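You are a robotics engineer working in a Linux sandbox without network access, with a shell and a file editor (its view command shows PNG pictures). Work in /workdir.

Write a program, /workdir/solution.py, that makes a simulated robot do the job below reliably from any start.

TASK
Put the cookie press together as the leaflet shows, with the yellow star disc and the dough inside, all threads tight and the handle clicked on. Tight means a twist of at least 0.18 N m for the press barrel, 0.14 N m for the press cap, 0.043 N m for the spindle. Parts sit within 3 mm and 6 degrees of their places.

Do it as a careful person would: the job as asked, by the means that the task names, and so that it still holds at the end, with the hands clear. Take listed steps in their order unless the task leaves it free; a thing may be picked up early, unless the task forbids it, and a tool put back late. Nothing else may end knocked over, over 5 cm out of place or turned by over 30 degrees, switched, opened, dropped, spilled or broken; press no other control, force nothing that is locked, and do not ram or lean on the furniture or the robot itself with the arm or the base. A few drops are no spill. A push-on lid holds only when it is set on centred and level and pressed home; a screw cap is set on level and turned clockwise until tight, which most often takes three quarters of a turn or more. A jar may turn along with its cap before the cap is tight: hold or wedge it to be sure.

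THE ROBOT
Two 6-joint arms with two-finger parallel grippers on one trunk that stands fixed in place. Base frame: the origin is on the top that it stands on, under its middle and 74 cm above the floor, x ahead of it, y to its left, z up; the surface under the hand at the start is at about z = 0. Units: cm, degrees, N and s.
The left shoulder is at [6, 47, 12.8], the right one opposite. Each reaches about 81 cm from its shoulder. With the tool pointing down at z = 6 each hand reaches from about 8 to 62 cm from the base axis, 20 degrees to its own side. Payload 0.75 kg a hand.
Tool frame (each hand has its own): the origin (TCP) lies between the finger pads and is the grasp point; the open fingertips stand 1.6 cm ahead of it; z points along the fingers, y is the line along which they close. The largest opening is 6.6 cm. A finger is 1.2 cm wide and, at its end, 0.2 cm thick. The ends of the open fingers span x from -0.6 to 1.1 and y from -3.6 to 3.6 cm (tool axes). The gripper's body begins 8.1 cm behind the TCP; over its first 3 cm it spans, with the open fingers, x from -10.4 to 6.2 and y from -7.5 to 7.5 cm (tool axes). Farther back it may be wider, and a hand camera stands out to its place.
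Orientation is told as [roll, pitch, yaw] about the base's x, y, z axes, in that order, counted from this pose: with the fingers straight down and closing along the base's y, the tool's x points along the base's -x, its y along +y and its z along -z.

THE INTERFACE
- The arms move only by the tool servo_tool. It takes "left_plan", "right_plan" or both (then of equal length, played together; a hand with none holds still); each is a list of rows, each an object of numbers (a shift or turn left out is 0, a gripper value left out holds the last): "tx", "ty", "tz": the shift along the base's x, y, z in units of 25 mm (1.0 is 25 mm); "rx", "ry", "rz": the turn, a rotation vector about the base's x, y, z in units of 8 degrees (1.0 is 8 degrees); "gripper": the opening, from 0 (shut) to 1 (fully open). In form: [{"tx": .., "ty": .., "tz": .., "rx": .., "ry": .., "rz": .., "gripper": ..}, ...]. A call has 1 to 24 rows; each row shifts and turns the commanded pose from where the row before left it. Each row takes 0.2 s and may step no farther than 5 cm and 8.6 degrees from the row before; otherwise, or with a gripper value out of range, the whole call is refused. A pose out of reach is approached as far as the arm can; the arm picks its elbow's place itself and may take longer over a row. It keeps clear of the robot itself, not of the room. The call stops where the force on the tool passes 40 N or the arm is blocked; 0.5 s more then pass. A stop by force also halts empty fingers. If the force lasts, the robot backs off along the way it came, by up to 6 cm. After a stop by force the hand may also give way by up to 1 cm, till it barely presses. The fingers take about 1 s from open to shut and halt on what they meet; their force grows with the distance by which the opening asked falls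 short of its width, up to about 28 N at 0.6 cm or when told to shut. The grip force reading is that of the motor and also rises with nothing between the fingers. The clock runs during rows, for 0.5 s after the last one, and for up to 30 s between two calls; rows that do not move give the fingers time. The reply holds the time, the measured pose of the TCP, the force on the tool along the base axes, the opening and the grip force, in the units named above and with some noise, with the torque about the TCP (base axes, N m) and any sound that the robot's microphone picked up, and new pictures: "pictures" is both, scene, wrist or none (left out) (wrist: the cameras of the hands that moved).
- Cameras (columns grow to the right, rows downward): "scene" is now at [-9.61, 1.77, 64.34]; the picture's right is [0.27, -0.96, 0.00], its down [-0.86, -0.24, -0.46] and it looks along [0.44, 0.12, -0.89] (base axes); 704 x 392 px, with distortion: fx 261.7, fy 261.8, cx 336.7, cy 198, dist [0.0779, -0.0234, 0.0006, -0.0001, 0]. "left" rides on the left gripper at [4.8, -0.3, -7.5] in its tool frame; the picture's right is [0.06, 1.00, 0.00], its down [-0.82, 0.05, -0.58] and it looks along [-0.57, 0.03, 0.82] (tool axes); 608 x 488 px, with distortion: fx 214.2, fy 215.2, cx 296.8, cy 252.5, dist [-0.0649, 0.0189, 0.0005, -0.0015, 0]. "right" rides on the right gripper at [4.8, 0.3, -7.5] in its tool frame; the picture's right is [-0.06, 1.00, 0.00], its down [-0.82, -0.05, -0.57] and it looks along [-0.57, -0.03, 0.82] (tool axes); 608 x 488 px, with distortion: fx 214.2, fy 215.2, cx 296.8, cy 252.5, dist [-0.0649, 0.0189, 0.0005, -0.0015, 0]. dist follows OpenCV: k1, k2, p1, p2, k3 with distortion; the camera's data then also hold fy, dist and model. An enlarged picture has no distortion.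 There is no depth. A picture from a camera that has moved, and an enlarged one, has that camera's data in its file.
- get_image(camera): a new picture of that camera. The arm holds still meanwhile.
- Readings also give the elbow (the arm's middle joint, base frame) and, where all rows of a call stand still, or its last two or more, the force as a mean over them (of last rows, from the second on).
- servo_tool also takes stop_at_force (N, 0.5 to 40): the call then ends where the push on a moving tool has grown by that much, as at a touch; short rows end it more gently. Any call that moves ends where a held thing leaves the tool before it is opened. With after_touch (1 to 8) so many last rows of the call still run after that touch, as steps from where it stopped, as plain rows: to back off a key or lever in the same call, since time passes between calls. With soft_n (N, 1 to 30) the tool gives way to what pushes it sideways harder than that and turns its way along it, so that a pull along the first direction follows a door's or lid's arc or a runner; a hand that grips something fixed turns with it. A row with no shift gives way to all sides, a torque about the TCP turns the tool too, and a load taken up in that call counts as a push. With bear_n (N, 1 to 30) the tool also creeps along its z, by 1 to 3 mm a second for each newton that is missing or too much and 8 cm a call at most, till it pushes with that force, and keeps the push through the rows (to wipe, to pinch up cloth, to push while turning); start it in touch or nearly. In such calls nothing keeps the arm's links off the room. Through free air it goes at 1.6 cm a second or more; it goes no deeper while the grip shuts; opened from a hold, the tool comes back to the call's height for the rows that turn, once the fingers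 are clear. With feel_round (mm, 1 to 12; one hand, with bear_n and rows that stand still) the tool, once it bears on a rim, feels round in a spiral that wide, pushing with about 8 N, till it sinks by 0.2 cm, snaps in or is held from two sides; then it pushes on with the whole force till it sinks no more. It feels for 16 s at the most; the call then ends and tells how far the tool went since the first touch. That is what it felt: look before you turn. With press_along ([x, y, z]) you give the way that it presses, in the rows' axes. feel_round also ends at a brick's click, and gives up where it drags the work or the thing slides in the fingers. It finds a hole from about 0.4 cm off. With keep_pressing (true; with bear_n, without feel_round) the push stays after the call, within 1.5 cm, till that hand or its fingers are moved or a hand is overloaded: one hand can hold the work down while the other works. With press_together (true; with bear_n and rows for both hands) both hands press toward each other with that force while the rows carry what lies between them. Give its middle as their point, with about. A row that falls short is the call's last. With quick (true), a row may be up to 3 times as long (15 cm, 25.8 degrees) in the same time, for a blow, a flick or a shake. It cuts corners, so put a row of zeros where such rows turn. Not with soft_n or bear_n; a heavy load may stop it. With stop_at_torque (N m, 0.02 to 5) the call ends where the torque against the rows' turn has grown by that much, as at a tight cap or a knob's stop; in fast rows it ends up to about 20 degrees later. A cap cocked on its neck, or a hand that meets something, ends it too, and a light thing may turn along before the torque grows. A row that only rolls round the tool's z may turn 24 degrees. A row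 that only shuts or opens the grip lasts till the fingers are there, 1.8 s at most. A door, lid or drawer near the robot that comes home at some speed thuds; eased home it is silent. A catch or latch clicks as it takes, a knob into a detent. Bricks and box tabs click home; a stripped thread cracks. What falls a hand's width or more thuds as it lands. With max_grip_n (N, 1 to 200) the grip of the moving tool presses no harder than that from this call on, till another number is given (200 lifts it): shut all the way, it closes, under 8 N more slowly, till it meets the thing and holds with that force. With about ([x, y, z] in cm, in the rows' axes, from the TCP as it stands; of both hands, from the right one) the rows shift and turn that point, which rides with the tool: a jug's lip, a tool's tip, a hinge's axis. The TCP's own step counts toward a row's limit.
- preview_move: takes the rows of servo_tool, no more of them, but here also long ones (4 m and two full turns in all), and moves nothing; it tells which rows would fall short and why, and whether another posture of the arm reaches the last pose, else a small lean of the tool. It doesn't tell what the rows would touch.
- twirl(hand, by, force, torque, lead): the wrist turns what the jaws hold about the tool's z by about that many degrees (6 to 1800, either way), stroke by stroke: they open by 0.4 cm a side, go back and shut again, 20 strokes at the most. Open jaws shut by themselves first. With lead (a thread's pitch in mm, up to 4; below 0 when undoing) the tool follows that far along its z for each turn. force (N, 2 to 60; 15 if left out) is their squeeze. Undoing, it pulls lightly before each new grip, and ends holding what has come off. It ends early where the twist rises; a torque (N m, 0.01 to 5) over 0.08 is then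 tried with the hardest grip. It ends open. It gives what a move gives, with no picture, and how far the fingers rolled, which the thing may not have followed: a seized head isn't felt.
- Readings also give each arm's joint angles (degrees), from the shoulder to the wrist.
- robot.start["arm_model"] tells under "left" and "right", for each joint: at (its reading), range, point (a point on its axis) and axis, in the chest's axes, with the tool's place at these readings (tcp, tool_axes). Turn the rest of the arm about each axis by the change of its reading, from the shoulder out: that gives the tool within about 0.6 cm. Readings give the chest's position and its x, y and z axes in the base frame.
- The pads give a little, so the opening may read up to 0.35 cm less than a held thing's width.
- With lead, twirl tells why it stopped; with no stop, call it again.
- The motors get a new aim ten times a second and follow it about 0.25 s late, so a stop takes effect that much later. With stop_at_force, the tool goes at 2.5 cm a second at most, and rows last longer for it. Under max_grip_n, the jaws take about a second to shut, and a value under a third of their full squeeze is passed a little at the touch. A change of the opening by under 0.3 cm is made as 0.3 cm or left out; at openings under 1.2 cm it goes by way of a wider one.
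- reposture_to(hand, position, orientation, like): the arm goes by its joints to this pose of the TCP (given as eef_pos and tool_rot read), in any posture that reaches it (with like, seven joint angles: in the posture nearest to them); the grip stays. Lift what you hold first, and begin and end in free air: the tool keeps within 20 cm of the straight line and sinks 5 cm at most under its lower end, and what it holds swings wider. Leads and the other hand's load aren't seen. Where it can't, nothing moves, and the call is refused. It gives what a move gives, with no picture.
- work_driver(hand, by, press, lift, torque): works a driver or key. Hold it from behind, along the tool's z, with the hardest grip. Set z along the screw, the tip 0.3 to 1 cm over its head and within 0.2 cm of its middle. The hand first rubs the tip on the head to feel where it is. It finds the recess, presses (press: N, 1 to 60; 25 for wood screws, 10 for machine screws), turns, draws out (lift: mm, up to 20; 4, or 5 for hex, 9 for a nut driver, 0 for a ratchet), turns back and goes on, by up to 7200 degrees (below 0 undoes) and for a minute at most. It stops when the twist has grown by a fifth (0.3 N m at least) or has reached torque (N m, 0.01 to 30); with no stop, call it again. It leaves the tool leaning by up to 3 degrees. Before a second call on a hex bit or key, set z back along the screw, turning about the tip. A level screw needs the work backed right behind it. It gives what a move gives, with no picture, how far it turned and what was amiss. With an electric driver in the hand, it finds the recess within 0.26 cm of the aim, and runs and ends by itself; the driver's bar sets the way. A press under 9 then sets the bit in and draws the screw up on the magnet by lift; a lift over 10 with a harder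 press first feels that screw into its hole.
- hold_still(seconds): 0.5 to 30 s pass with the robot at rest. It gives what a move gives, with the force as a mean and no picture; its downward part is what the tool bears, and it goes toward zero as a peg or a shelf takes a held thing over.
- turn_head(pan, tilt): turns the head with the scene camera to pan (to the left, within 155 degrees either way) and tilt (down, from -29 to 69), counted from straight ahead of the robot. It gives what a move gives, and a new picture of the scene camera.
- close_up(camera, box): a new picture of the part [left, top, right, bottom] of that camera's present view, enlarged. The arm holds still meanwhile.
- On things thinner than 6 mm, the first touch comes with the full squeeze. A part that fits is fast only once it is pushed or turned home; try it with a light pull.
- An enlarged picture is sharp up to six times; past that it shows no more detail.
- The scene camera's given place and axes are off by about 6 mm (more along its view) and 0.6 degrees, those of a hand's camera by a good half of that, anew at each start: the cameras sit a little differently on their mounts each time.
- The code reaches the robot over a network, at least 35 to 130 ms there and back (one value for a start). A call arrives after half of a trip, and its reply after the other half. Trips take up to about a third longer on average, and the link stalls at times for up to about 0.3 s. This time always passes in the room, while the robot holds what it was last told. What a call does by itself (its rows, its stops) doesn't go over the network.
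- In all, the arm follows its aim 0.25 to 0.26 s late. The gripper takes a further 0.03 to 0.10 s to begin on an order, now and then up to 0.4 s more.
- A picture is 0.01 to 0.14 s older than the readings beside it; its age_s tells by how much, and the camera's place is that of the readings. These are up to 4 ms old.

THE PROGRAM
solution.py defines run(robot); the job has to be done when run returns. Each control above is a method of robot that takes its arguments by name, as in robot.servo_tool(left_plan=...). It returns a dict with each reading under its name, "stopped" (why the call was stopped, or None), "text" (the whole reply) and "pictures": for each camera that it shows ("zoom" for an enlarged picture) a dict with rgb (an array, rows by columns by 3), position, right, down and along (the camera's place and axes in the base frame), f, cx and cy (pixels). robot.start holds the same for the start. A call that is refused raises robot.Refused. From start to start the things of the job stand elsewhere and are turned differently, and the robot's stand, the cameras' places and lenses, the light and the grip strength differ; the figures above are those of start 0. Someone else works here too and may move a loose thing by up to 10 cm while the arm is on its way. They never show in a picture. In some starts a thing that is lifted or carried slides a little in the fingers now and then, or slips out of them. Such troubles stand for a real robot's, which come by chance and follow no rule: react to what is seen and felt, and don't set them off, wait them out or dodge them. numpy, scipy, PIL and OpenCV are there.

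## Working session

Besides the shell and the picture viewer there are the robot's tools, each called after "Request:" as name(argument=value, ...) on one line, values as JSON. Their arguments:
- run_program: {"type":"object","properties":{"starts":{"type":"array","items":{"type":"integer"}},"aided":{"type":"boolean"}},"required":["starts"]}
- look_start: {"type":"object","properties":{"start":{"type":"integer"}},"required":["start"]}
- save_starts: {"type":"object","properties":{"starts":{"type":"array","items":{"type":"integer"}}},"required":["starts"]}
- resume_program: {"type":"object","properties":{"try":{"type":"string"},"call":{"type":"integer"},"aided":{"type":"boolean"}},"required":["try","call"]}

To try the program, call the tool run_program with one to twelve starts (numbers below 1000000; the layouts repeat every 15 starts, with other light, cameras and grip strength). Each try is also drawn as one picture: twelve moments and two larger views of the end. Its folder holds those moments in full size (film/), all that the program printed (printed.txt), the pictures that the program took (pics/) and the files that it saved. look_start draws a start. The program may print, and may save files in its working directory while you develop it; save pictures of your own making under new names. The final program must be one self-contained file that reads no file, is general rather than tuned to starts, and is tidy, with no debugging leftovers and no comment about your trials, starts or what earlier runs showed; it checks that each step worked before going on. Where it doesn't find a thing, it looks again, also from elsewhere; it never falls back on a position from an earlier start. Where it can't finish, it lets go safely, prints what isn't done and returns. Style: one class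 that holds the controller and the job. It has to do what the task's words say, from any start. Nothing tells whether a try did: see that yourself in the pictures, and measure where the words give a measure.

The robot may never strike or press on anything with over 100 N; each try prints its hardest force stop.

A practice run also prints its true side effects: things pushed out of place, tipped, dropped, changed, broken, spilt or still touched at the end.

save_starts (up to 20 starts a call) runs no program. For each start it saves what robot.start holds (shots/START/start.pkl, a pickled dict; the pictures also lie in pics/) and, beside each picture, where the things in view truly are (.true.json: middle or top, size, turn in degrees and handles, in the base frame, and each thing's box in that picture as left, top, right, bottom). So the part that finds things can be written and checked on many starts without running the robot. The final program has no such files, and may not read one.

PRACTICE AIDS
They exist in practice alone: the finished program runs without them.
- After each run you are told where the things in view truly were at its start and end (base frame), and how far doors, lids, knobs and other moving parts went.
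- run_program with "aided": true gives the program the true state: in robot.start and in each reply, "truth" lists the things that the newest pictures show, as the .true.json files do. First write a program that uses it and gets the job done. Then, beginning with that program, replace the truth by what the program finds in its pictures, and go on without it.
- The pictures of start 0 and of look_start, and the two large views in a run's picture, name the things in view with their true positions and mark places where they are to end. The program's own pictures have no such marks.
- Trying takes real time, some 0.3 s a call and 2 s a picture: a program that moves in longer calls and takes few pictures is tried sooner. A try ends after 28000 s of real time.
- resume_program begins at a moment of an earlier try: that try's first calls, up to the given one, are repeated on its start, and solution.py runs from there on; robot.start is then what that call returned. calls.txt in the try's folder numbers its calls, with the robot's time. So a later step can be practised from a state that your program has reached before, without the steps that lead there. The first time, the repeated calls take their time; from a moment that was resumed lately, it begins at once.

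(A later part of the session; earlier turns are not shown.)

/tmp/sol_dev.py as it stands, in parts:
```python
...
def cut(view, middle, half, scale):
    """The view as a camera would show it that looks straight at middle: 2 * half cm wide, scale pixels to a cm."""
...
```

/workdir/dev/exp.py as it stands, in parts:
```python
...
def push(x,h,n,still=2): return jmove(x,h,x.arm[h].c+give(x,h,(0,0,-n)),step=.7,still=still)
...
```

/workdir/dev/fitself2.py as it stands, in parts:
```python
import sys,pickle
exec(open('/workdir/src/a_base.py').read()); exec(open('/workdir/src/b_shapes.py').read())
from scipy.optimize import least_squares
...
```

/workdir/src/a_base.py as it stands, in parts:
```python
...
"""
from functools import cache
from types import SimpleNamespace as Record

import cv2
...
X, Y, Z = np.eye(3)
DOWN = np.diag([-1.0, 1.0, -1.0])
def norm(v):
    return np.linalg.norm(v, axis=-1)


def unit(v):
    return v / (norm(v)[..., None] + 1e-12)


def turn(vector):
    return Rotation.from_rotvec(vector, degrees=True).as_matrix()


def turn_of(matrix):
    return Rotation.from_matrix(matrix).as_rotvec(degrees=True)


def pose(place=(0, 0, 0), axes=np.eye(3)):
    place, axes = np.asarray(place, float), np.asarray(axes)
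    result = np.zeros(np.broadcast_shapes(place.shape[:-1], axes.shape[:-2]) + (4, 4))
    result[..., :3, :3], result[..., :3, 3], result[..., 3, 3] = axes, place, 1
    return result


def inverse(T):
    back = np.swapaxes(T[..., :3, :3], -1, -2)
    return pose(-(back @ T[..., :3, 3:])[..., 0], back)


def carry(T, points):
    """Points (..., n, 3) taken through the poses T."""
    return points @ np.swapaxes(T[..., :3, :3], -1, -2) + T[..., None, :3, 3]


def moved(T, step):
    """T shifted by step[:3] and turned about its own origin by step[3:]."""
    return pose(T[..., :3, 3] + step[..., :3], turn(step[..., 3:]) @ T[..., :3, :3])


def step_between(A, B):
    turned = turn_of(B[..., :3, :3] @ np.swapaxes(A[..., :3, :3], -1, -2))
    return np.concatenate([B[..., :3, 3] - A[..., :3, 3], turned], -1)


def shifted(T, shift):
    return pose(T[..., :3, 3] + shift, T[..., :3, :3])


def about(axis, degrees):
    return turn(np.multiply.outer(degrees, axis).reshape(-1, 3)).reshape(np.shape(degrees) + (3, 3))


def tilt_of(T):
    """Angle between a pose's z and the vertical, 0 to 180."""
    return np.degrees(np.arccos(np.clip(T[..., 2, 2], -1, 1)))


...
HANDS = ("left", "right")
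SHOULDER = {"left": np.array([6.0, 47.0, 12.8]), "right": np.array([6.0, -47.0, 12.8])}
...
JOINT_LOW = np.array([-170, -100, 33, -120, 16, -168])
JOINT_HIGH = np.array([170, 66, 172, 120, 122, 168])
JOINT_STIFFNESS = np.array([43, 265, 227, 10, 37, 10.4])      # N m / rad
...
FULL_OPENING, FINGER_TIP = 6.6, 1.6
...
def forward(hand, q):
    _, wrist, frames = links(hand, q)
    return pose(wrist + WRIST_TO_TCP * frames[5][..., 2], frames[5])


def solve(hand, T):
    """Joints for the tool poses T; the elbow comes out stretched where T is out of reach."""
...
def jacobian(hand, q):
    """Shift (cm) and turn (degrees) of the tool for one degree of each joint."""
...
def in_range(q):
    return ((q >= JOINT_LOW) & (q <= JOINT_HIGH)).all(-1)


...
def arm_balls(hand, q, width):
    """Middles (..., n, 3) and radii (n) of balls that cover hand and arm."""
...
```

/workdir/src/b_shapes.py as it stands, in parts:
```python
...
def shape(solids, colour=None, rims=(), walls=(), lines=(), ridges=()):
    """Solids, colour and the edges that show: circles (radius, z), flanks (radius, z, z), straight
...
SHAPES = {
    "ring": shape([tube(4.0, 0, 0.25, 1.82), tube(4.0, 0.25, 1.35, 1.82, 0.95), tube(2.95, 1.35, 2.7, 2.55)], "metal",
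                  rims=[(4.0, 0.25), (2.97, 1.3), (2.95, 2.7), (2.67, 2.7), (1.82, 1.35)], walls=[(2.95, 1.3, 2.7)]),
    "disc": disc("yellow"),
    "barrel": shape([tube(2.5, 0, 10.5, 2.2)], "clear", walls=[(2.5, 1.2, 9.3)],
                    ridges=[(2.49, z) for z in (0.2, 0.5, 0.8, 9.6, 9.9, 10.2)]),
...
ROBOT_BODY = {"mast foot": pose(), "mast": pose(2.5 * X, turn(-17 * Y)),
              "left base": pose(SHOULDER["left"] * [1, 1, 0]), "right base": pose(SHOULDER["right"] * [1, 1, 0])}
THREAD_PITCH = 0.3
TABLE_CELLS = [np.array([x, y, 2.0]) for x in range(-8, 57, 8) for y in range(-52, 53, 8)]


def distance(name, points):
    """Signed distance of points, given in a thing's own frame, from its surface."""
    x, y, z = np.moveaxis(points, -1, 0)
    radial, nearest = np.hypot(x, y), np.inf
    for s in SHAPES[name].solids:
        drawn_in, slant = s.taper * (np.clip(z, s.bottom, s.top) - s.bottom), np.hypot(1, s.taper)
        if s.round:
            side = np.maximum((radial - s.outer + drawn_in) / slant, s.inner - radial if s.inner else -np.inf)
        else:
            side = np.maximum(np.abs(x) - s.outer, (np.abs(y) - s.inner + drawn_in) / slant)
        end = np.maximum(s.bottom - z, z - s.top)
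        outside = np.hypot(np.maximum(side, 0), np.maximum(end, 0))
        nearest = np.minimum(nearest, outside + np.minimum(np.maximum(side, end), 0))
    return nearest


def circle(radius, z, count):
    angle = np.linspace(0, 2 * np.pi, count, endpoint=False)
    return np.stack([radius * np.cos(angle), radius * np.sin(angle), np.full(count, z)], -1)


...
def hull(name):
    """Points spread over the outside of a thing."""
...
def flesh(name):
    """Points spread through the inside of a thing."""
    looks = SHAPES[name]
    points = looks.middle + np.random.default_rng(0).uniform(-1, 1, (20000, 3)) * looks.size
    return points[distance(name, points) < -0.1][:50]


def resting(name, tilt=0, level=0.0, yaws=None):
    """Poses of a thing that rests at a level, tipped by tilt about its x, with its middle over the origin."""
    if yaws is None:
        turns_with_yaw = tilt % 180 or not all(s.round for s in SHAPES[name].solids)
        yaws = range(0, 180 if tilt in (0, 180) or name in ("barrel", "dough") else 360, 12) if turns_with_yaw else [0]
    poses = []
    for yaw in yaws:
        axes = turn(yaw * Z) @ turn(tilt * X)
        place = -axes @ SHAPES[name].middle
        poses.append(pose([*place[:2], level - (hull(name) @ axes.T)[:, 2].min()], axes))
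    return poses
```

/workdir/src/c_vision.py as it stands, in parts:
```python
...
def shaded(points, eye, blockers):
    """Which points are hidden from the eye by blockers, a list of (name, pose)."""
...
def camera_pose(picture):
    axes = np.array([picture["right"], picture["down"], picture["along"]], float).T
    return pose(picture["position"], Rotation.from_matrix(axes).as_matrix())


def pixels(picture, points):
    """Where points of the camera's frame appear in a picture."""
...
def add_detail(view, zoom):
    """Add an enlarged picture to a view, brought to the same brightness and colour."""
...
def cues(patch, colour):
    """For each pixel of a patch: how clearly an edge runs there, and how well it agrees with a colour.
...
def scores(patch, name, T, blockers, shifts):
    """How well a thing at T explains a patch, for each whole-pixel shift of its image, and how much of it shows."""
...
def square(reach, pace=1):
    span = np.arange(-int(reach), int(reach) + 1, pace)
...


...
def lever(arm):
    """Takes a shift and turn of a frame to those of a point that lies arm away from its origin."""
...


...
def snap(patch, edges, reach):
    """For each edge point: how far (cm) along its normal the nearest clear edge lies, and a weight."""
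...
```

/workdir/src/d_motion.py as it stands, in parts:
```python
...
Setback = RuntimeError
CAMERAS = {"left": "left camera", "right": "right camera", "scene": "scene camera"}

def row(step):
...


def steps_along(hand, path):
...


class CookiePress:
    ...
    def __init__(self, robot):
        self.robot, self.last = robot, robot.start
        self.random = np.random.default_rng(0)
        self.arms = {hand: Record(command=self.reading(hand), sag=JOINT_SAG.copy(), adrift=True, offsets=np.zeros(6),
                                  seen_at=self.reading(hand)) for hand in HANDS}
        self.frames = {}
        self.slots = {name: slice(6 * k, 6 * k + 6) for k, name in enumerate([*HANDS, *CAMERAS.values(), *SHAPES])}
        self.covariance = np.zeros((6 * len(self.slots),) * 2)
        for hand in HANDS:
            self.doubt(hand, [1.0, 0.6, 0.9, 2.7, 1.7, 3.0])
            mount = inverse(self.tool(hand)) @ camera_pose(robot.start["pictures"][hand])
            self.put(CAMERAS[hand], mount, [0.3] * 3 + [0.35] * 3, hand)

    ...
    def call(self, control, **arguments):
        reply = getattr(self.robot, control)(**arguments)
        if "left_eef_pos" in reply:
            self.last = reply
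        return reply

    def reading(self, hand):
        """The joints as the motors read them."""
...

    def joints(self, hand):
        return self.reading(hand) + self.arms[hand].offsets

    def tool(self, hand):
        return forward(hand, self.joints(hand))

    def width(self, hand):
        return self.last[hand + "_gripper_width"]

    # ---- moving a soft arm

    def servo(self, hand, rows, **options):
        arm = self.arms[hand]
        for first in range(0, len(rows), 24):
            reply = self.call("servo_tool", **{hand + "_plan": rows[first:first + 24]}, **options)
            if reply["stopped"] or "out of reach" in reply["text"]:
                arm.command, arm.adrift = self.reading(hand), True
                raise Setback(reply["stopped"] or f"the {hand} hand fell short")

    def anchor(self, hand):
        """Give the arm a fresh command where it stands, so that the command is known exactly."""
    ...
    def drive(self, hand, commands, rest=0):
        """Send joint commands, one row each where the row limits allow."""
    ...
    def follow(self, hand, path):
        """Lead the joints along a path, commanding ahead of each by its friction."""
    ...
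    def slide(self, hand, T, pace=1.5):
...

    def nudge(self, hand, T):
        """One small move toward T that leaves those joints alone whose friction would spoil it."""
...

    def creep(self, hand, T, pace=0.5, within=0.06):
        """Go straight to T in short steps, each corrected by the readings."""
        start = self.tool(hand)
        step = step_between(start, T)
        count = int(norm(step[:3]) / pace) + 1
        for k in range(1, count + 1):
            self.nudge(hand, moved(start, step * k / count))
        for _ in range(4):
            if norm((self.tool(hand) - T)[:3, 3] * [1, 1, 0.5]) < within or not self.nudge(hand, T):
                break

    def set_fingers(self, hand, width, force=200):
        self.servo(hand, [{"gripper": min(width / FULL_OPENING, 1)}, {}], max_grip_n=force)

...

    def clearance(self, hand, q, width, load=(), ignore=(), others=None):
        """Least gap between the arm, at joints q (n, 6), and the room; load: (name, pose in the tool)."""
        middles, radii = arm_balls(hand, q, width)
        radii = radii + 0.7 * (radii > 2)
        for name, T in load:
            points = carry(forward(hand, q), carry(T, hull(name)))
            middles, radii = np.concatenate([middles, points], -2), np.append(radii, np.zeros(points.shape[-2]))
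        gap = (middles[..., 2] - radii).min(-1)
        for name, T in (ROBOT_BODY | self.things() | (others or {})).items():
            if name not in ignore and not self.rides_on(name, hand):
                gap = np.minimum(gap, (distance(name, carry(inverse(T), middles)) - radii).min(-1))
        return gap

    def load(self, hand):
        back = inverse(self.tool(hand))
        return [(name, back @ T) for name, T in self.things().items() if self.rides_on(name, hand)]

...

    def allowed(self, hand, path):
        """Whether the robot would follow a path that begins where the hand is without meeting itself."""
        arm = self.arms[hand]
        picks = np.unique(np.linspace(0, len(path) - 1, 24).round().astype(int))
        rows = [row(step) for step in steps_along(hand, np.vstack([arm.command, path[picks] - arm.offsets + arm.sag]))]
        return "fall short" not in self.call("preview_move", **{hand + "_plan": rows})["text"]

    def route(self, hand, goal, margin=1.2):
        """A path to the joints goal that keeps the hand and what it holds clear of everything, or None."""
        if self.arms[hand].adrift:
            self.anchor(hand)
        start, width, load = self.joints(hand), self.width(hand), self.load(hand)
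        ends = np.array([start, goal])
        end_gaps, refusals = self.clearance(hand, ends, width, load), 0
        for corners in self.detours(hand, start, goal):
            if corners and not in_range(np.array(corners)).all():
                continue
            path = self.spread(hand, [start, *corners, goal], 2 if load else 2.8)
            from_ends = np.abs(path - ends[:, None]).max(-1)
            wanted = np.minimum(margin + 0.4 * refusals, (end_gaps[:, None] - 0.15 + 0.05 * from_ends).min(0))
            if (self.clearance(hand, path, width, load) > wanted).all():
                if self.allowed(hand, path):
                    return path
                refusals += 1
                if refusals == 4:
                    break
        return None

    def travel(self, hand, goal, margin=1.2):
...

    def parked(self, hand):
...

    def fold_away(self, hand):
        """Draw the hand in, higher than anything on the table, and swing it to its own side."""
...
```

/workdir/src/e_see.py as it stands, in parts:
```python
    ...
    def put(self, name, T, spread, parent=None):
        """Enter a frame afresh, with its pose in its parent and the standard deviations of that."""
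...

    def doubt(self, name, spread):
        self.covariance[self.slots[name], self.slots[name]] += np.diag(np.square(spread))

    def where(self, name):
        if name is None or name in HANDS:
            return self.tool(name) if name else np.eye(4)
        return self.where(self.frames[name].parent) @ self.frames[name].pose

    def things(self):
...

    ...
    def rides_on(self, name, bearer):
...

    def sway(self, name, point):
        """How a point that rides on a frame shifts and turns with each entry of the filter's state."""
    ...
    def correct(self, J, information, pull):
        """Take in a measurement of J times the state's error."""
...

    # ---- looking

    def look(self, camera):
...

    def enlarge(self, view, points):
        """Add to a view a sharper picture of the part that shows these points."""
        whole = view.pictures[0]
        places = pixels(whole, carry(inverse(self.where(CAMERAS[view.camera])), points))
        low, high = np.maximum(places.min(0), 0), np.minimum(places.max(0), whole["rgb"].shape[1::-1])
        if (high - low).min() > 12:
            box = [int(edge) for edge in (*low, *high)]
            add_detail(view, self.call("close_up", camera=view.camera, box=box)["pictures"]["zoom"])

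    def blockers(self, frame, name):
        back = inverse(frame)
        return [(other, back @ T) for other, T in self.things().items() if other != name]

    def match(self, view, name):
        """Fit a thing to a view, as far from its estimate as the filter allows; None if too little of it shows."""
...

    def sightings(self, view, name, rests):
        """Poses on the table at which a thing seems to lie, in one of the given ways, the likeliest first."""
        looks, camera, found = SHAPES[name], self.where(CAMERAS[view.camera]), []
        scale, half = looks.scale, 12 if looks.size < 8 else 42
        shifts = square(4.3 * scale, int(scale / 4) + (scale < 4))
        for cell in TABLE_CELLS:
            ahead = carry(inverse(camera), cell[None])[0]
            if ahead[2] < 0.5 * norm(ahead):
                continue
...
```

```bash
cd /workdir; python3 - <<'EOF'
p='src/a_base.py'; s=open(p).read()
s=s.replace('''def tilt_of(T):''','''def swing(a, b):
    """The least turn that takes the direction a to b."""
    return Rotation.align_vectors(b, a)[0].as_matrix()


def tilt_of(T):''')
open(p,'w').write(s)

p='src/b_shapes.py'; s=open(p).read()
s=s.replace('''THREAD_PITCH = 0.3
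''','''THREAD_PITCH = 0.3
POST_TOP, SAUCER_WELL, BLOCK_WELL = 2.2, 0.6, 0.8
TABLE_CORNERS = np.array([(-10, -44, 0), (-10, 42, 0), (44, 42, 5), (44, -48, 5)])
''')
s=s.replace('''def distance(name, points):''','''def part(grip, width, opening, force, rim=0.0, lands=0.0, seat=0.0, turns=0, push=0, tight=0.0):
    """How a part is taken and fitted: the TCP's height on it, its width there, the opening and squeeze for it;
    the heights of its underside at the rim that it enters, where it lands or is let go, and in its place;
    for a thread the degrees that it needs, the push that keeps the foot from turning, and the twist asked."""
    return Record(**locals())


PARTS = {
    "ring": part(3.0, 5.76, 6.6, 20),
    "disc": part(1.45, 4.8, 6.0, 15, rim=2.7, lands=3.0, seat=1.4),
    "barrel": part(9.5, 4.83, 6.6, 200, rim=2.7, lands=2.4, seat=1.8, turns=720, push=26, tight=0.18),
    "dough": part(6.8, 3.5, 5.3, 5, rim=12.3, lands=7.4, seat=1.8),
    "piston": part(3.05, 1.68, 3.0, 15, rim=12.3, lands=9.25, seat=8.95),
    "cap": part(3.4, 2.13, 3.8, 200, rim=12.3, lands=11.9, seat=11.3, turns=720, push=20, tight=0.14),
    "spindle": part(8.6, 1.47, 3.0, 200, rim=13.9, lands=13.5, seat=12.6, turns=1080, push=8, tight=0.043),
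    "handle": part(2.6, 2.1, 3.6, 200, rim=22.6, lands=21.55, seat=21.45),
}


def distance(name, points):''')
open(p,'w').write(s)

p='src/d_motion.py'; s=open(p).read()
s=s.replace('''        reply = getattr(self.robot, control)(**arguments)
''','''        try:
            reply = getattr(self.robot, control)(**arguments)
        except self.robot.Refused as refusal:
            raise Setback(f"{control} was refused: {refusal}") from None
''')
s=s.replace('''        self.frames = {}
''','''        self.frames, self.fitted, self.site = {}, [], None
''')
s=s.replace('''    # ---- moving a soft arm
''','''    def push(self, hand):
        return self.last[hand + "_contact_force"][2]

    def twist(self, hand):
        """The torque with which the hand turns clockwise."""
        return -self.tool(hand)[:3, 2] @ self.last[hand + "_wrist_torque"]

    # ---- moving a soft arm
''')
a=s.index('    def creep('); b=s.index('    def set_fingers(')
s=s[:a]+'''    def creep(self, hand, T, pace=0.5, within=0.05):
        """Go straight to T in short steps, each corrected by the readings; False if the hand comes down on something."""
        arm, start, pushes = self.arms[hand], self.tool(hand), []
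        step = step_between(start, T)
        count = int(norm(step[:3]) / pace) + 1
        sags = [arm.sag] * 2
        for k in range(1, count + 5):
            aim = moved(start, step * min(k / count, 1))
            close = k > count and norm((self.tool(hand) - T)[:3, 3] * [1, 1, 0.5]) < within
            if close or not self.nudge(hand, aim) and k > count:
                break
            behind = self.tool(hand)[2, 3] - aim[2, 3]
            if k > 1 and (behind > 0.33 or behind > 0.1 and self.push(hand) > max(pushes) + 6):
                arm.sag = sags[-3 if k > 2 else 0]
                return False
            pushes.append(self.push(hand))
            sags.append(arm.sag)
        return True

    def bear(self, hand, force):
        """Push straight down with this force from where the hand is, by the give of its joints."""
        arm = self.arms[hand]
        torques = np.degrees(jacobian(hand, self.joints(hand))[2]) / 100 * -force
        goal = np.r_[(self.reading(hand) + arm.sag + np.degrees(torques / JOINT_STIFFNESS))[:5], arm.command[5]]
        self.drive(hand, np.linspace(arm.command, goal, int(np.abs(goal - arm.command).max() / 0.7) + 2)[1:], rest=2)

    def roll(self, hand, degrees, pitch=0.0):
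        """Turn the wrist, clockwise if positive, and sink by pitch for each turn."""
        arm = self.arms[hand]
        change = np.linalg.solve(jacobian(hand, self.joints(hand)), np.r_[-pitch * degrees / 360 * Z, 0, 0, 0])
        change[5] += degrees
        self.drive(hand, np.linspace(arm.command, arm.command + change, int(abs(degrees) / 8.3) + 2)[1:])

'''+s[b:]
a=s.index('    def clearance('); b=s.index('    def load(')
s=s[:a]+'''    def clearance(self, hand, q, width, load=(), touched=()):
        """Least gap between the arm, at joints q (n, 6), and the room.

        load: what it holds, as (name, pose in the tool); touched: what the fingers and the load may touch."""
        middles, radii = arm_balls(hand, q, width)
        radii = radii + 0.7 * (radii > 2)
        for name, T in load:
            points = carry(forward(hand, q), carry(T, hull(name)))
            middles, radii = np.concatenate([middles, points], -2), np.append(radii, np.zeros(points.shape[-2]))
        gaps = {name: distance(name, carry(inverse(T), middles))
                for name, T in (ROBOT_BODY | self.things()).items() if not self.rides_on(name, hand)}
        gaps["table"] = middles[..., 2]
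        return np.min([(gap - radii)[..., (radii > 2) | (name not in touched)].min(-1) for name, gap in gaps.items()], 0)

'''+s[b:]
s=s.replace('''    def route(self, hand, goal, margin=1.2):
        """A path to the joints goal that keeps the hand and what it holds clear of everything, or None."""''','''    def route(self, hand, goal, margin=1.2, onward=()):
        """A path to the joints goal that keeps the hand and what it holds clear of everything, or None.

        onward: joints that the robot has to allow after it."""''')
s=s.replace('''                if self.allowed(hand, path):
''','''                if self.allowed(hand, path, onward):
''')
s=s.replace('''    def allowed(self, hand, path):''','''    def allowed(self, hand, path, onward):''')
s=s.replace('''        picks = np.unique(np.linspace(0, len(path) - 1, 24).round().astype(int))
        rows = [row(step) for step in steps_along(hand, np.vstack([arm.command, path[picks] - arm.offsets + arm.sag]))]
''','''        picks = np.unique(np.linspace(0, len(path) - 1, 24 - len(onward)).round().astype(int))
        commands = np.vstack([path[picks], *onward]) - arm.offsets + arm.sag
        rows = [row(step) for step in steps_along(hand, np.vstack([arm.command, commands]))]
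''')
s=s.replace('''                if refusals == 4:
''','''                if refusals == (2 if len(onward) else 5):
''')
open(p,'w').write(s)

p='src/e_see.py'; s=open(p).read()
s=s.replace('''    def doubt(self, name, spread):
        self.covariance[self.slots[name], self.slots[name]] += np.diag(np.square(spread))
''','''    def doubt(self, name, spread):
        """Add to a frame's uncertainty; what a hand holds turns about the TCP."""
        held = name in SHAPES and self.frames[name].parent in HANDS
        arm = lever(self.frames[name].pose[:3, 3]) if held else np.eye(6)
        self.covariance[self.slots[name], self.slots[name]] += arm * np.square(spread) @ arm.T
''')
s=s.replace('''    # ---- looking
''','''    def between(self, name, other, point):
        """How a point on one frame shifts and turns against another frame, in that one's axes."""
        return np.kron(np.eye(2), self.where(other)[:3, :3].T) @ (self.sway(name, point) - self.sway(other, point))

    def attach(self, name, parent):
        """From now on a thing rides on another frame."""
        T, change = self.where(name), np.eye(len(self.covariance))
        change[self.slots[name]] = self.between(name, parent, T[:3, 3])
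        self.covariance = change @ self.covariance @ change.T
        self.frames[name] = Record(pose=inverse(self.where(parent)) @ T, parent=parent)

    def tie(self, name, other, height, shift, axis, spread):
        """Take in what contact tells: the shift that is due to the point at a height on a thing's axis, and where
        that axis points, both in another frame. spread: standard deviations, inf for what is left open."""
        T = self.where(name)
        information = np.diag(1 / np.square(spread))
        step = np.r_[shift, turn_of(swing(self.where(other)[:3, :3].T @ T[:3, 2], axis))]
        self.correct(self.between(name, other, T[:3, 3] + height * T[:3, 2]), information, information @ step)

    # ---- looking
''')
a=s.index('    def sightings(')
s=s[:a]+'''    def confirm(self, view, name, slack=None):
        """Refine the estimate by a thing in a view: True if it is there, False if not, None if it is hidden.

        slack: how far it may have shifted, should it not be just where it is thought to be."""
        seen = self.match(view, name)
        if seen is None:
            return None
        if seen.score > 0.3 and seen.share > 0.5 and seen.surprise < 25:
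            self.correct(seen.J, seen.information, seen.pull)
            return True
        if slack is not None:
            covariance = self.covariance.copy()
            self.doubt(name, slack)
            if self.confirm(view, name):
                return True
            self.covariance = covariance
        return False if seen.seen > 0.5 else None

    def slack(self, name):
        parent = self.frames[name].parent
        return [0.4, 0.05, 0.4, 1, 6, 2] if parent in HANDS else [0.5, 0.5, 0, 0, 0, 6] if parent is None else None

    def observe(self, camera, *close):
        """Refine the estimate by a new picture, enlarged on the close things; tells how each thing in it fared."""
        view = self.look(camera)
        for name in close:
            self.enlarge(view, carry(self.where(name), 1.3 * (hull(name) - SHAPES[name].middle) + SHAPES[name].middle))
        ranges = {name: norm(self.middle(name) - self.where(CAMERAS[camera])[:3, 3]) for name in self.things()
                  if SHAPES[name].colour and name not in (*close, "leaflet", "barrel")}
        near = [name for name in sorted(ranges, key=ranges.get) if ranges[name] < 42]
        found = {}
        for name in near:
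            if sum(map(bool, found.values())) < 4:
                found[name] = self.confirm(view, name)
        return found | {name: self.confirm(view, name, self.slack(name)) for name in close}

    def level(self, name, place):
        """The height of what a thing rests on at a place."""
        def over(bearer):
            return bearer in self.frames and distance(bearer, carry(inverse(self.where(bearer)), place[None] * [1, 1, 0])) <= 0

        if name in ("green disc", "blue disc") or name == "disc" and over("board") and norm((place - self.middle("board"))[:2]) < 2:
            return POST_TOP
        return SHAPES["board"].height if over("board") else SAUCER_WELL if over("saucer") and name != "saucer" else 0

    def sightings(self, view, name, rests):
        """Poses on the table at which a thing seems to lie, in one of the given ways, the likeliest first."""
        looks, camera, found = SHAPES[name], self.where(CAMERAS[view.camera]), []
        scale, half = looks.scale, 12 if looks.size < 8 else 42
        shifts = square(4.3 * scale, int(scale / 4) + (scale < 4))
        for cell in TABLE_CELLS:
            ahead = carry(inverse(camera), cell[None])[0]
            if ahead[2] < 0.5 * norm(ahead):
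                continue
            if (*cell, scale) not in view.patches:
                view.patches[*cell, scale] = cut(view, ahead, half, scale)
            patch = view.patches[*cell, scale]
            if cv2.erode(cues(patch, looks.colour)[1], np.ones((5, 5))).max() < 0.5:
                continue
            frame = camera @ patch.frame
            blockers = self.blockers(frame, name)
            for rest in rests:
                T = shifted(rest, [*cell[:2], self.level(name, cell)])
                score, seen = scores(patch, name, inverse(frame) @ T, blockers, shifts)
                score *= seen > 0.3
                middle = carry(T, looks.middle[None])[0]
                spot = spots(patch, carry(inverse(frame), middle[None])[0]) + shifts[score.argmax()]
                ray = frame[:3, :3] @ np.r_[(spot - patch.centre) / scale, patch.depth]
                for level in (POST_TOP, SHAPES["board"].height, SAUCER_WELL, 0):
                    place = frame[:3, 3] + ray * (middle[2] - T[2, 3] + rest[2, 3] + level - frame[2, 3]) / ray[2]
                    if self.level(name, place) >= level:
                        break
                found.append((score.max(), shifted(T, place - middle)))
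        kept = []
        for score, T in sorted(found, key=lambda entry: -entry[0]):
            if score < 0.15 or len(kept) == 5:
                break
            same = any(norm(carry(T, looks.middle[None]) - carry(K, looks.middle[None])) < 1.5
                       and abs(tilt_of(K) - tilt_of(T)) < 5 for K in kept)
            if not same and not self.overlaps(name, T):
                kept.append(T)
        return kept

    def overlaps(self, name, T):
        """Whether a thing at T would lie inside another one, or behind the leaflet."""
        body, others = carry(T, flesh(name)), ROBOT_BODY | self.things()
        inside = [(distance(other, carry(inverse(P), body)) < -0.4).mean() for other, P in others.items() if other != name]
        hidden = shaded(body, self.where(CAMERAS["scene"])[:3, 3], [(n, P) for n, P in others.items() if n != name])
        return max(inside) > 0.25 or hidden.mean() > 0.8

    def find(self, view, name):
        """Search the table for a thing and enter it; tells whether it was found."""
        best, spread, before = None, [0.5, 0.5, 0.01, 0.05, 0.05, 6], self.frames.get(name)
        for T in self.sightings(view, name, resting(name)):
            self.put(name, T, spread)
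            seen = self.match(view, name)
            if seen:
                self.put(name, seen.pose, spread)
                seen = self.match(view, name)
            if seen and (not best or seen.score + 2 * seen.share > best.score + 2 * best.share):
                best = seen
            if best and best.score > 0.6 and best.share > 0.8:
                break
        if not best or best.score < 0.3 or best.share < 0.55:
            self.put(name, before.pose, spread, before.parent) if before else self.frames.pop(name, None)
            return False
        self.put(name, best.pose, [0.3, 0.3, 0.03, 0.2, 0.2, 2])
        seen = self.match(view, name)
        uneven = name == "dough" and self.level(name, self.middle(name)) > 0
        self.doubt(name, [4, 4, 0.15 * uneven, 2.5 * uneven, 2.5 * uneven, 10])
        self.correct(seen.J, seen.information, seen.pull)
        return True

    def search(self, camera, wanted):
        """Look over the table with one camera; returns those of the wanted things that it does not find."""
        view, missing = self.look(camera), []
        self.enlarge(view, TABLE_CORNERS, 2)
        there = [name for name in SHAPES if name in self.frames and SHAPES[name].colour
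                 and self.confirm(view, name, self.slack(name))]
        for name in wanted:
            if name == "spindle" and name not in self.frames and "block" in self.frames:
                self.put(name, pose(BLOCK_WELL * Z), [0.05, 0.05, 0.05, 0.7, 0.7, 0], "block")
                there += [name] * bool(self.confirm(view, name))
            if name not in there and not self.find(view, name):
                missing.append(name)
            if "board" not in self.frames and {"green disc", "blue disc"} <= self.frames.keys():
                green, blue = self.middle("green disc") * [1, 1, 0], self.middle("blue disc") * [1, 1, 0]
                self.put("board", pose((green + blue) / 2, swing(X, green - blue)), np.zeros(6))
        return missing
'''
a=s.index('    def enlarge('); b=s.index('    def blockers(')
s=s[:a]+'''    def enlarge(self, view, points, tiles=1):
        """Add to a view sharper pictures, tiles by tiles of them, of the part that shows these points."""
        whole = view.pictures[0]
        places = pixels(whole, carry(inverse(self.where(CAMERAS[view.camera])), points))
        low, high = np.maximum(places.min(0), 0), np.minimum(places.max(0), whole["rgb"].shape[1::-1])
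        if (high - low).min() > 12:
            across, down = np.linspace(low, high, tiles + 1).astype(int).T.tolist()
            for (left, right), (top, bottom) in product(pairwise(across), pairwise(down)):
                reply = self.call("close_up", camera=view.camera, box=[left, top, right, bottom])
                add_detail(view, reply["pictures"]["zoom"])

'''+s[b:]
open(p,'w').write(s)

p='src/a_base.py'; s=open(p).read()
s=s.replace("from functools import cache\n","from functools import cache\nfrom itertools import pairwise, product\n")
open(p,'w').write(s)

p='src/b_shapes.py'; s=open(p).read()
a=s.index('def resting(')
s=s[:a]+'''@cache
def resting(name):
    """The poses in which a thing may rest on the table, with its middle over the origin."""
    poses = []
    for tilt, yaws in RESTS.get(name, [(0, [0])]):
        for yaw in yaws:
            axes = turn(yaw * Z) @ turn(tilt * X)
            place = -axes @ SHAPES[name].middle
            poses.append(pose([*place[:2], -(hull(name) @ axes.T)[:, 2].min()], axes))
    return poses
'''
s=s.replace('''THREAD_PITCH = 0.3
''','''# Tilts about its x at which a thing may rest, each with the yaws at which to seek it.
HALF_TURN, FULL_TURN = range(0, 180, 12), range(0, 360, 12)
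RESTS = {"leaflet": [(0, range(-130, -49, 8))], "barrel": [(0, [0]), (90, HALF_TURN)], "dough": [(0, [0]), (90, HALF_TURN)],
         "spindle": [(88, FULL_TURN)], "handle": [(0, HALF_TURN)]}
THREAD_PITCH = 0.3
''')
open(p,'w').write(s)
EOF
cat > src/f_job.py <<'EOF'

    # ---- taking stock

    def face(self, pan):
        picture = self.call("turn_head", pan=pan, tilt=69)["pictures"]["scene"]
        self.put(CAMERAS["scene"], camera_pose(picture), [0.6, 0.6, 0.8, 0.6, 0.6, 0.6])
        self.pan = pan

    def survey(self):
        """Find all that is still loose, and the things to keep clear of; look from elsewhere for what is missing."""
        missing = [name for name in SEARCH_ORDER if not self.rides_on(name, "ring") or name == "ring"]
        for pan in (0, 35, -35):
            if pan != self.pan:
                self.face(pan)
            missing = self.search("scene", missing)
            if not missing:
                return
        for hand, spot in product(HANDS, LOOKOUTS):
            if any(name in PARTS for name in missing) and self.hover(hand, *spot):
                missing = self.search(hand, missing)
                self.park(hand)
        if any(name in PARTS for name in missing):
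            raise Setback("cannot find the " + " or the ".join(missing))

    def hover(self, hand, x, y, roll):
        """Bring the hand above a place on its own side, well clear of everything; tells whether it could."""
        side = np.sign(SHOULDER[hand][1])
        for height in range(20, 33, 3):
            goal = np.r_[solve(hand, pose((x, side * y, height), DOWN))[:5], side * roll]
            if in_range(goal) and self.clearance(hand, goal[None], FULL_OPENING)[0] > 3:
                path = self.route(hand, goal, 3)
                if path is not None:
                    self.follow(hand, path)
                    return True
        return False

    def calibrate(self, hand):
        """Learn the joints' offsets and the camera's place from views of the table at several wrist rolls."""
        for spot in LOOKOUTS:
            if self.hover(hand, *spot):
                view = self.look(hand)
                self.enlarge(view, TABLE_CORNERS, 2)
                names = [name for name in SEARCH_ORDER[1:] if name in self.frames and name != "barrel"]
                for name in sorted(names, key=lambda name: norm(self.middle(name) - self.tool(hand)[:3, 3])):
                    self.confirm(view, name)
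        self.park(hand)

    def see(self, hand, name):
        if self.observe(hand, name)[name] is False:
            raise Setback(f"the {name} is not where it was")

    # ---- taking and setting down

    def park(self, hand):
        if np.abs(self.joints(hand) - self.parked(hand))[:5].max() > 8:
            self.travel(hand, np.r_[self.parked(hand)[:5], self.joints(hand)[5]], 2)

    def held(self, hand):
        return next((name for name in PARTS if name in self.frames and self.frames[name].parent == hand), None)

    def rise(self, hand, height):
        if self.arms[hand].adrift:
            self.anchor(hand)
        self.slide(hand, shifted(self.tool(hand), height * Z), 0.6 if self.held(hand) else 1.2)

    def approach(self, hand, tools, costs, height, touched):
        """Bring the hand height above the best of these tool poses that it can come down to; returns that one or None."""
        stages = solve(hand, shifted(tools, np.outer([height, height / 2, 0], Z)[:, None]))
        gaps = self.clearance(hand, stages, self.width(hand), self.load(hand), touched).min(0)
        fit = in_range(stages).all(0) & (np.abs(stages[0] - stages[2]).max(-1) < 40) & (gaps > 0.2)
        costs = costs + 2 * np.maximum(2.5 - gaps, 0) + np.abs(stages[0] - self.joints(hand))[:, 5] / 400
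        costs += np.maximum(np.abs(stages[2, :, 3]) - 45, 0) / 30
        for k in [k for k in np.argsort(costs) if fit[k]][:25]:
            path = self.route(hand, stages[0, k], onward=stages[1:, k])
            if path is not None:
                self.follow(hand, path)
                return tools[k]
        return None

    def grasps(self, name):
        """Tool poses for taking a thing, and their costs. What does not stand upright is taken at a slant by its
        middle, so that a quarter turn of the hand stands it up, or lays it down if it is on its head."""
        T, grip, found = self.where(name), PARTS[name].grip, []
        if tilt_of(T) < 20:
            leans = [0 * Y, 15 * Y, -15 * Y, 30 * Y, -30 * Y] + [10 * X, -10 * X] * (name == "handle")
            for yaw, lean in product((-10, 0, 10, 170, 180, 190) if name == "handle" else range(0, 360, 10), leans):
                pivot = pose((grip - 1 + norm(lean) / 75) * Z, turn(yaw * Z) @ turn(lean) @ DOWN)
                askew = name == "handle" and yaw % 180 != 0
                found.append((T @ pivot @ pose(-Z), 6 * lean.any() + norm(lean) / 10 + askew))
        elif tilt_of(T) > 160:
            for yaw, lean in product(range(0, 360, 10), (45, -45)):
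                found.append((pose(self.middle(name), turn(yaw * Z) @ turn(lean * Y) @ DOWN), 0))
        else:
            middle = carry(T, (grip - 0.8) * Z[None])[0] if name == "spindle" else self.middle(name)
            for end, lean, flip in product((1, -1) if name == "dough" else (1,), (45, 37, 53, 30, 60), (0, 180)):
                heading = np.degrees(np.arctan2(end * T[1, 2], end * T[0, 2]))
                axes = turn(heading * Z) @ turn(lean * Y) @ turn((180 - flip) * Z) @ DOWN
                found.append((pose([*middle[:2], max(middle[2] + 0.2, 2.4)], axes), abs(lean - 45) / 10 + flip / 90))
        return map(np.array, zip(*found))

    def take(self, name, hands=HANDS):
        """Pick a thing up with the nearest hand that can; returns that hand."""
        for hand in sorted(hands, key=lambda hand: norm(SHOULDER[hand] - self.middle(name))):
            self.park(OTHER[hand])
            if name == "barrel" and not self.barrel_ends_known and tilt_of(self.where(name)) > 20:
                self.tell_ends(hand)
            tools, costs = self.grasps(name)
            top = carry(self.where(name), hull(name))[:, 2].max()
            clear = top + FINGER_TIP + 0.6 - tools[0, 2, 3]
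            self.set_fingers(hand, PARTS[name].opening)
            grasp = self.approach(hand, tools, costs, clear + 2.5, ("table", *self.riders(name), name))
            if grasp is not None:
                break
        else:
            raise Setback(f"no hand can get at the {name}")
        on_part = inverse(self.where(name)) @ grasp
        self.see(hand, name)
        self.slide(hand, shifted(self.where(name) @ on_part, clear * Z))
        self.see(hand, name)
        self.creep(hand, shifted(self.where(name) @ on_part, clear * Z), within=0.1)
        if not self.creep(hand, self.where(name) @ on_part) and self.tool(hand)[2, 3] > grasp[2, 3] + 0.4:
            raise Setback(f"the fingers came down on something at the {name}")
        self.see(hand, name)
        self.creep(hand, self.where(name) @ on_part)
        self.grip(hand, name)
        self.rise(hand, 4 if name == "spindle" else 1.6)
        self.check_hold(hand)
        return hand

    def riders(self, name):
        return [other for other in self.things() if other != name and self.rides_on(other, name)]

    def grip(self, hand, name):
        """Close the fingers on a thing, which centres it between them."""
        part = PARTS[name]
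        self.set_fingers(hand, 0, part.force)
        for _ in range(4):
            if self.width(hand) > part.width + 0.25:
                self.servo(hand, [{}] * 4)
        if abs(self.width(hand) - part.width) > 0.5:
            self.set_fingers(hand, part.opening)
            raise Setback(f"the fingers did not close on the {name}")
        self.attach(name, hand)
        T = self.frames[name].pose
        if name == "dough" and T[2, 2] > 0:
            T = self.turn_over(name)
        height = -T[:3, 3] @ T[:3, 2]
        self.doubt(name, [0.05, 1, 0.05, 10, 0.7, 10 * (abs(T[2, 2]) < 0.98)])
        self.tie(name, hand, height, -(T[:3, 3] + height * T[:3, 2]) * Y, T[:3, 2] * [1, 0, 1],
                 [np.inf, 0.04, np.inf, 0.7, np.inf, 0.7 if abs(T[2, 2]) < 0.98 else np.inf])

    def turn_over(self, name):
        """Swap the two ends of a thing that looks alike at both."""
        frame = self.frames[name]
        before, frame.pose = frame.pose, frame.pose @ pose(SHAPES[name].height * Z, turn(180 * X))
        change = np.eye(len(self.covariance))
        change[self.slots[name], self.slots[name]] = lever(frame.pose[:3, 3] - before[:3, 3])
        self.covariance = change @ self.covariance @ change.T
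        return frame.pose

    def check_hold(self, hand, *also):
        """Make sure that the hand still has its thing, and see how it lies in the fingers."""
        name = self.held(hand)
        if abs(self.width(hand) - PARTS[name].width) > 0.6:
            raise Setback(f"the {name} has left the fingers")
        self.doubt(name, [0.03, 0.005, 0.03, 0.1, 0.4, 0.1])
        return self.observe(hand, *also, name)

    def placings(self, hand, place, lying=False):
        """Tool poses, all round, that stand the held thing on a place, or lay it there."""
        name = self.held(hand)
        T = self.frames[name].pose
        up = unit(-Z + T[:3, 2] * T[2, 2]) if lying else T[:3, 2]
        foot = carry(T, SHAPES[name].middle[None])[0] - up * SHAPES[name].solids[0].outer if lying else T[:3, 3]
        axes = about(Z, np.arange(0, 360, 10)) @ DOWN @ swing(up, -Z)
        return pose(place - axes @ foot, axes)

    def free_spots(self, hand, name):
        """Places with room round them, away from the site and well within the hand's reach, the best first."""
        spots = np.array(list(product(range(4, 42, 2), range(-40, 41, 2), [0.0])))
        reach = norm((spots - SHOULDER[hand])[:, :2])
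        room = self.room(spots, [other for other in self.things() if not self.rides_on(other, hand)])
        if self.site is not None:
            room = np.minimum(room, norm(spots - self.site) - 7)
        costs = 3 * np.maximum(8 - room, 0) + norm(spots - self.middle(name)) / 8 + np.maximum(np.abs(reach - 34) - 10, 0)
        return [spots[k] for k in np.argsort(costs) if room[k] > SHAPES[name].solids[0].outer + 1.5]

    def room(self, spots, names):
        """How far spots on the table are from the named things and the robot."""
        probes = spots[:, None] + np.outer([0.3, 2.4], Z)
        others = ROBOT_BODY | {name: self.where(name) for name in names}
        return np.min([distance(name, carry(inverse(T), probes)).min(1) for name, T in others.items()], 0)

    def set_down(self, hand, places=None):
        """Stand the held thing on the first of these places, or of the free ones, that the hand can serve."""
        name = self.held(hand)
        lying = self.frames[name].pose[2, 2] > 0
        in_block = name == "spindle"
        places = [self.where("block")[:3, 3] + BLOCK_WELL * Z] if in_block else places or self.free_spots(hand, name)
        height, touched = 4 if in_block else 1.6, ("table", "block") if in_block else ("table",)
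        for place in places[:36:3]:
            tools = self.placings(hand, place, lying)
            chosen = self.approach(hand, tools, np.zeros(len(tools)), height, touched)
            if chosen is not None:
                break
        else:
            raise Setback(f"no place for the {name}")
        self.check_hold(hand)
        tools = self.placings(hand, self.where("block")[:3, 3] + BLOCK_WELL * Z if in_block else place, lying)
        chosen = tools[norm(step_between(tools, chosen)).argmin()]
        self.creep(hand, shifted(chosen, (height - 0.8) * Z), within=0.1)
        self.creep(hand, shifted(chosen, -0.1 * Z), 0.25)
        self.release(hand, None)
        T, level = self.where(name), place[2] + lying * SHAPES[name].solids[0].outer
        self.doubt(name, [0.15, 0.15, 3, 30, 30, 2])
        self.tie(name, None, 0, (level - T[2, 3]) * Z, T[:3, 2] * [1, 1, 0] if lying else Z, [np.inf, np.inf, 0.03, 0.2, 0.2, np.inf])
        self.withdraw(hand, name)

    def release(self, hand, parent):
        """Take the push off, and open the fingers."""
        name = self.held(hand)
        self.bear(hand, 0)
        self.attach(name, parent)
        self.set_fingers(hand, PARTS[name].width + 0.55 if name == "piston" else PARTS[name].opening)

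    def withdraw(self, hand, name):
        """Lift the open fingers clear of a thing."""
        top = max(carry(self.where(other), hull(other))[:, 2].max() for other in (name, *self.riders(name)))
        self.creep(hand, shifted(self.tool(hand), 0.8 * Z), within=0.2)
        self.rise(hand, max(top + FINGER_TIP + 1.6 - self.tool(hand)[2, 3], 0.5))

    def tell_ends(self, hand):
        """Find out which end of the lying barrel is the upper one: there the tube stands out beyond its thread."""
        T = self.where("barrel")
        heading = np.degrees(np.arctan2(T[1, 2], T[0, 2]))
        votes = []
        for side, height in product((90, -90), (8.5, 11)):
            axes = turn((heading + side) * Z) @ DOWN
            tool = pose(self.middle("barrel") * [1, 1, 0] + height * Z - 1.5 * axes[:, 0], axes)
            if self.approach(hand, tool[None], np.zeros(1), 0, ()) is not None:
                self.see(hand, "barrel")
                view, T = self.look(hand), self.where("barrel")
                for z in (0.5, 10):
                    self.enlarge(view, carry(T, np.vstack([circle(2.9, z - 1.2, 12), circle(2.9, z + 1.2, 12)])))
                votes.append(self.end_vote(view))
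        self.barrel_ends_known = True
        if sum(votes) < 0:
            self.turn_over("barrel")

    # ---- the leaflet's steps

    def choose_site(self):
        """A place for the press that both hands reach at full height, with the fewest parts in the way."""
        spots = np.vstack([self.where("ring")[:3, 3] * [1, 1, 0], *product(range(12, 25), np.arange(-6, 2, 0.5), [0])])
        bend = np.min([solve(hand, pose(spots + height * Z, DOWN))[:, 2] for hand, height in WORK_HEIGHTS.items()], 0)
        fixed = self.room(spots, [name for name in self.things() if name not in PARTS or name == "spindle"])
        costs = 20 * np.maximum(JOINT_LOW[2] + 4 - bend, 0) - np.minimum(bend, 48) / 10 + 10 * np.maximum(6 - fixed, 0)
        costs += sum(self.crowds(name, spots) for name in PARTS) + (np.arange(len(spots)) > 0)
        return spots[costs.argmin()]

    def crowds(self, name, spots):
        """Whether a loose part would be in the way of a press at each spot, or hard to take beside it."""
        if name == "spindle" or self.rides_on(name, "ring"):
            return np.zeros(len(spots), bool)
        gap = distance(name, carry(inverse(self.where(name)), spots + Z))
        return gap < (6 if name in ("disc", "barrel") else 8.5)

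    def prepare(self):
        """Have the press at a site that suits both hands, with room round it."""
        self.site = self.choose_site()
        for name in PARTS:
            if self.crowds(name, self.site[None])[0] and not self.fitted:
                self.set_down(self.take(name))
        if norm((self.where("ring")[:3, 3] - self.site)[:2]) > 0.5:
            self.set_down(self.take("ring"), [self.site])

    def fetch(self, name):
        """Have a part upright and straight in a hand; returns the hand."""
        for _ in range(4):
            hand = self.take(name)
            T = self.frames[name].pose
            if T[2, 2] < -0.9975:
                return hand
            self.set_down(hand)
        raise Setback(f"cannot get a straight hold of the {name}")

    def aim(self, hand, height):
        """The tool pose nearest to the present one that holds the part upright over the press, at a height."""
        T, tool = self.where(self.held(hand)), self.tool(hand)
        return pose(self.where("ring")[:3, 3] + height * Z, swing(T[:3, 2], Z)) @ shifted(tool, -T[:3, 3])

    def insert(self, hand, name):
        """Bring the held part over the press, line it up by eye, and lower it."""
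        part = PARTS[name]
        tools = self.placings(hand, self.where("ring")[:3, 3] + (part.rim + 0.2) * Z)
        costs = np.abs(solve(hand, tools)[:, 5] + 150) / 60 * bool(part.turns)
        if self.approach(hand, tools, costs, 1.3, ("ring", *self.riders("ring"))) is None:
            raise Setback(f"the {hand} hand cannot bring the {name} to the press")
        top = "ring" if name in ("disc", "barrel") else "barrel" if name in ("dough", "piston", "cap") else self.fitted[-1]
        for height in (1.2, 0.6, 0.6, 0.6):
            self.doubt("ring", [0.03, 0.03, 0, 0, 0, 0])
            found = self.check_hold(hand, top)
            if not any(found.get(other) for other in ("ring", *self.fitted)):
                raise Setback("the press is not where it was")
            miss = step_between(self.tool(hand), self.aim(hand, part.rim + height))
            if norm(miss[:2]) < 0.07 and abs(miss[2]) < 0.2:
                break
            self.creep(hand, self.aim(hand, part.rim + height))
        bottom = part.lands - 0.5 * bool(part.turns or name == "handle")
        self.creep(hand, self.aim(hand, bottom), 0.4 if name == "dough" else 0.2)
        if self.where(name)[2, 3] > part.lands + 0.5:
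            self.rise(hand, 1.5)
            raise Setback(f"the {name} did not go in")

    def mount(self, hand, name):
        """Let go of a part that is on the press, which may have slid a little under it."""
        self.doubt("ring", [0.15, 0.15, 0, 0, 0, 0])
        self.release(hand, "ring")
        T = self.frames[name].pose
        self.doubt(name, [0.05, 0.05, 0.15, 1, 1, 0])
        self.tie(name, "ring", 0, -T[:3, 3], Z, [0.05, 0.05, np.inf, 0.4, 0.4, np.inf])

    def regrip(self, hand, name):
        """Roll the open hand back and take the part on the press afresh."""
        self.roll(hand, JOINT_LOW[5] + 8 - self.joints(hand)[5])
        self.see(hand, name)
        tool = self.tool(hand)
        self.creep(hand, pose(carry(self.where(name), PARTS[name].grip * Z[None])[0], swing(tool[:3, 2], -Z) @ tool[:3, :3]))
        self.grip(hand, name)

    def screw(self, hand, name):
        """Turn a part clockwise, stroke by stroke, until it is tight; the push keeps the foot from turning along."""
        part, turned, twists = PARTS[name], 0, []
        while turned < part.turns + 700:
            self.bear(hand, part.push if turned else min(part.push, 10))
            while (stroke := min(JOINT_HIGH[5] - 4 - self.joints(hand)[5], 66)) > 10:
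                self.roll(hand, stroke, THREAD_PITCH)
                turned += stroke
                twists.append(self.twist(hand))
                if len(twists) > 3 and min(twists[-2:]) - min(np.median(twists[:-2]), 0.08) > 1.25 * part.tight:
                    return True
            self.mount(hand, name)
            self.regrip(hand, name)
        return False

    def click(self, hand):
        """Press the held handle home; tells whether it was heard to snap."""
        for force in range(8, 33, 4):
            self.bear(hand, force)
            if "snap" in self.last["text"] or "click" in self.last["text"]:
                return True
        return False

    def fit_part(self, name):
        part = PARTS[name]
        hand = self.fetch(name)
        self.insert(hand, name)
        if part.turns and not self.screw(hand, name):
            raise Setback(f"the {name} does not get tight")
        if name == "handle" and not self.click(hand):
            raise Setback("the handle does not click on")
        self.mount(hand, name)
        self.put(name, pose(part.seat * Z, self.frames[name].pose[:3, :3]), [0.05, 0.05, 0.1, 0.7, 0.7, 3], "ring")
        self.withdraw(hand, "ring")
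        if not self.observe(hand, name)[name]:
            raise Setback(f"the {name} is not in its place")
        self.fitted.append(name)
        self.park(hand)

    def assemble(self):
        for hand in HANDS:
            self.fold_away(hand)
        self.survey()
        for hand in HANDS:
            self.calibrate(hand)
        self.prepare()
        for name in list(PARTS)[1:]:
            self.survey()
            self.fit_part(name)
EOF
python3 - <<'EOF'
p='/workdir/src/d_motion.py'; s=open(p).read()
s=s.replace('''CAMERAS = {''','''OTHER = {"left": "right", "right": "left"}
SEARCH_ORDER = ("leaflet", "green disc", "blue disc", "disc", "saucer", "cap", "handle", "ring", "block", "spindle",
                "piston", "dough", "barrel")
LOOKOUTS = [(16, 28, -140), (14, 18, -50), (22, 8, 40), (20, 22, 140)]      # x, y toward the hand's side, wrist roll
WORK_HEIGHTS = {"left": 20.6, "right": 26.7}                                # of the TCP with the dough and the handle
CAMERAS = {''')
s=s.replace("self.frames, self.fitted, self.site = {}, [], None","self.frames, self.fitted, self.site, self.pan, self.barrel_ends_known = {}, [], None, None, False")
open(p,'w').write(s)
EOF
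```

```text
(no output)
```

```bash
cd /workdir; wc -l src/*.py; cat src/*.py > /tmp/all.py; python3 -c "import ast;ast.parse(open('/tmp/all.py').read());print('ok')"; grep -n "def " src/e_see.py src/f_job.py | wc -l; tail -12 src/f_job.py
```

```text
  159 src/a_base.py
  156 src/b_shapes.py
  259 src/c_vision.py
  278 src/d_motion.py
  255 src/e_see.py
  379 src/f_job.py
 1486 total
ok
58
        self.park(hand)

    def assemble(self):
        for hand in HANDS:
            self.fold_away(hand)
        self.survey()
        for hand in HANDS:
            self.calibrate(hand)
        self.prepare()
        for name in list(PARTS)[1:]:
            self.survey()
            self.fit_part(name)
```

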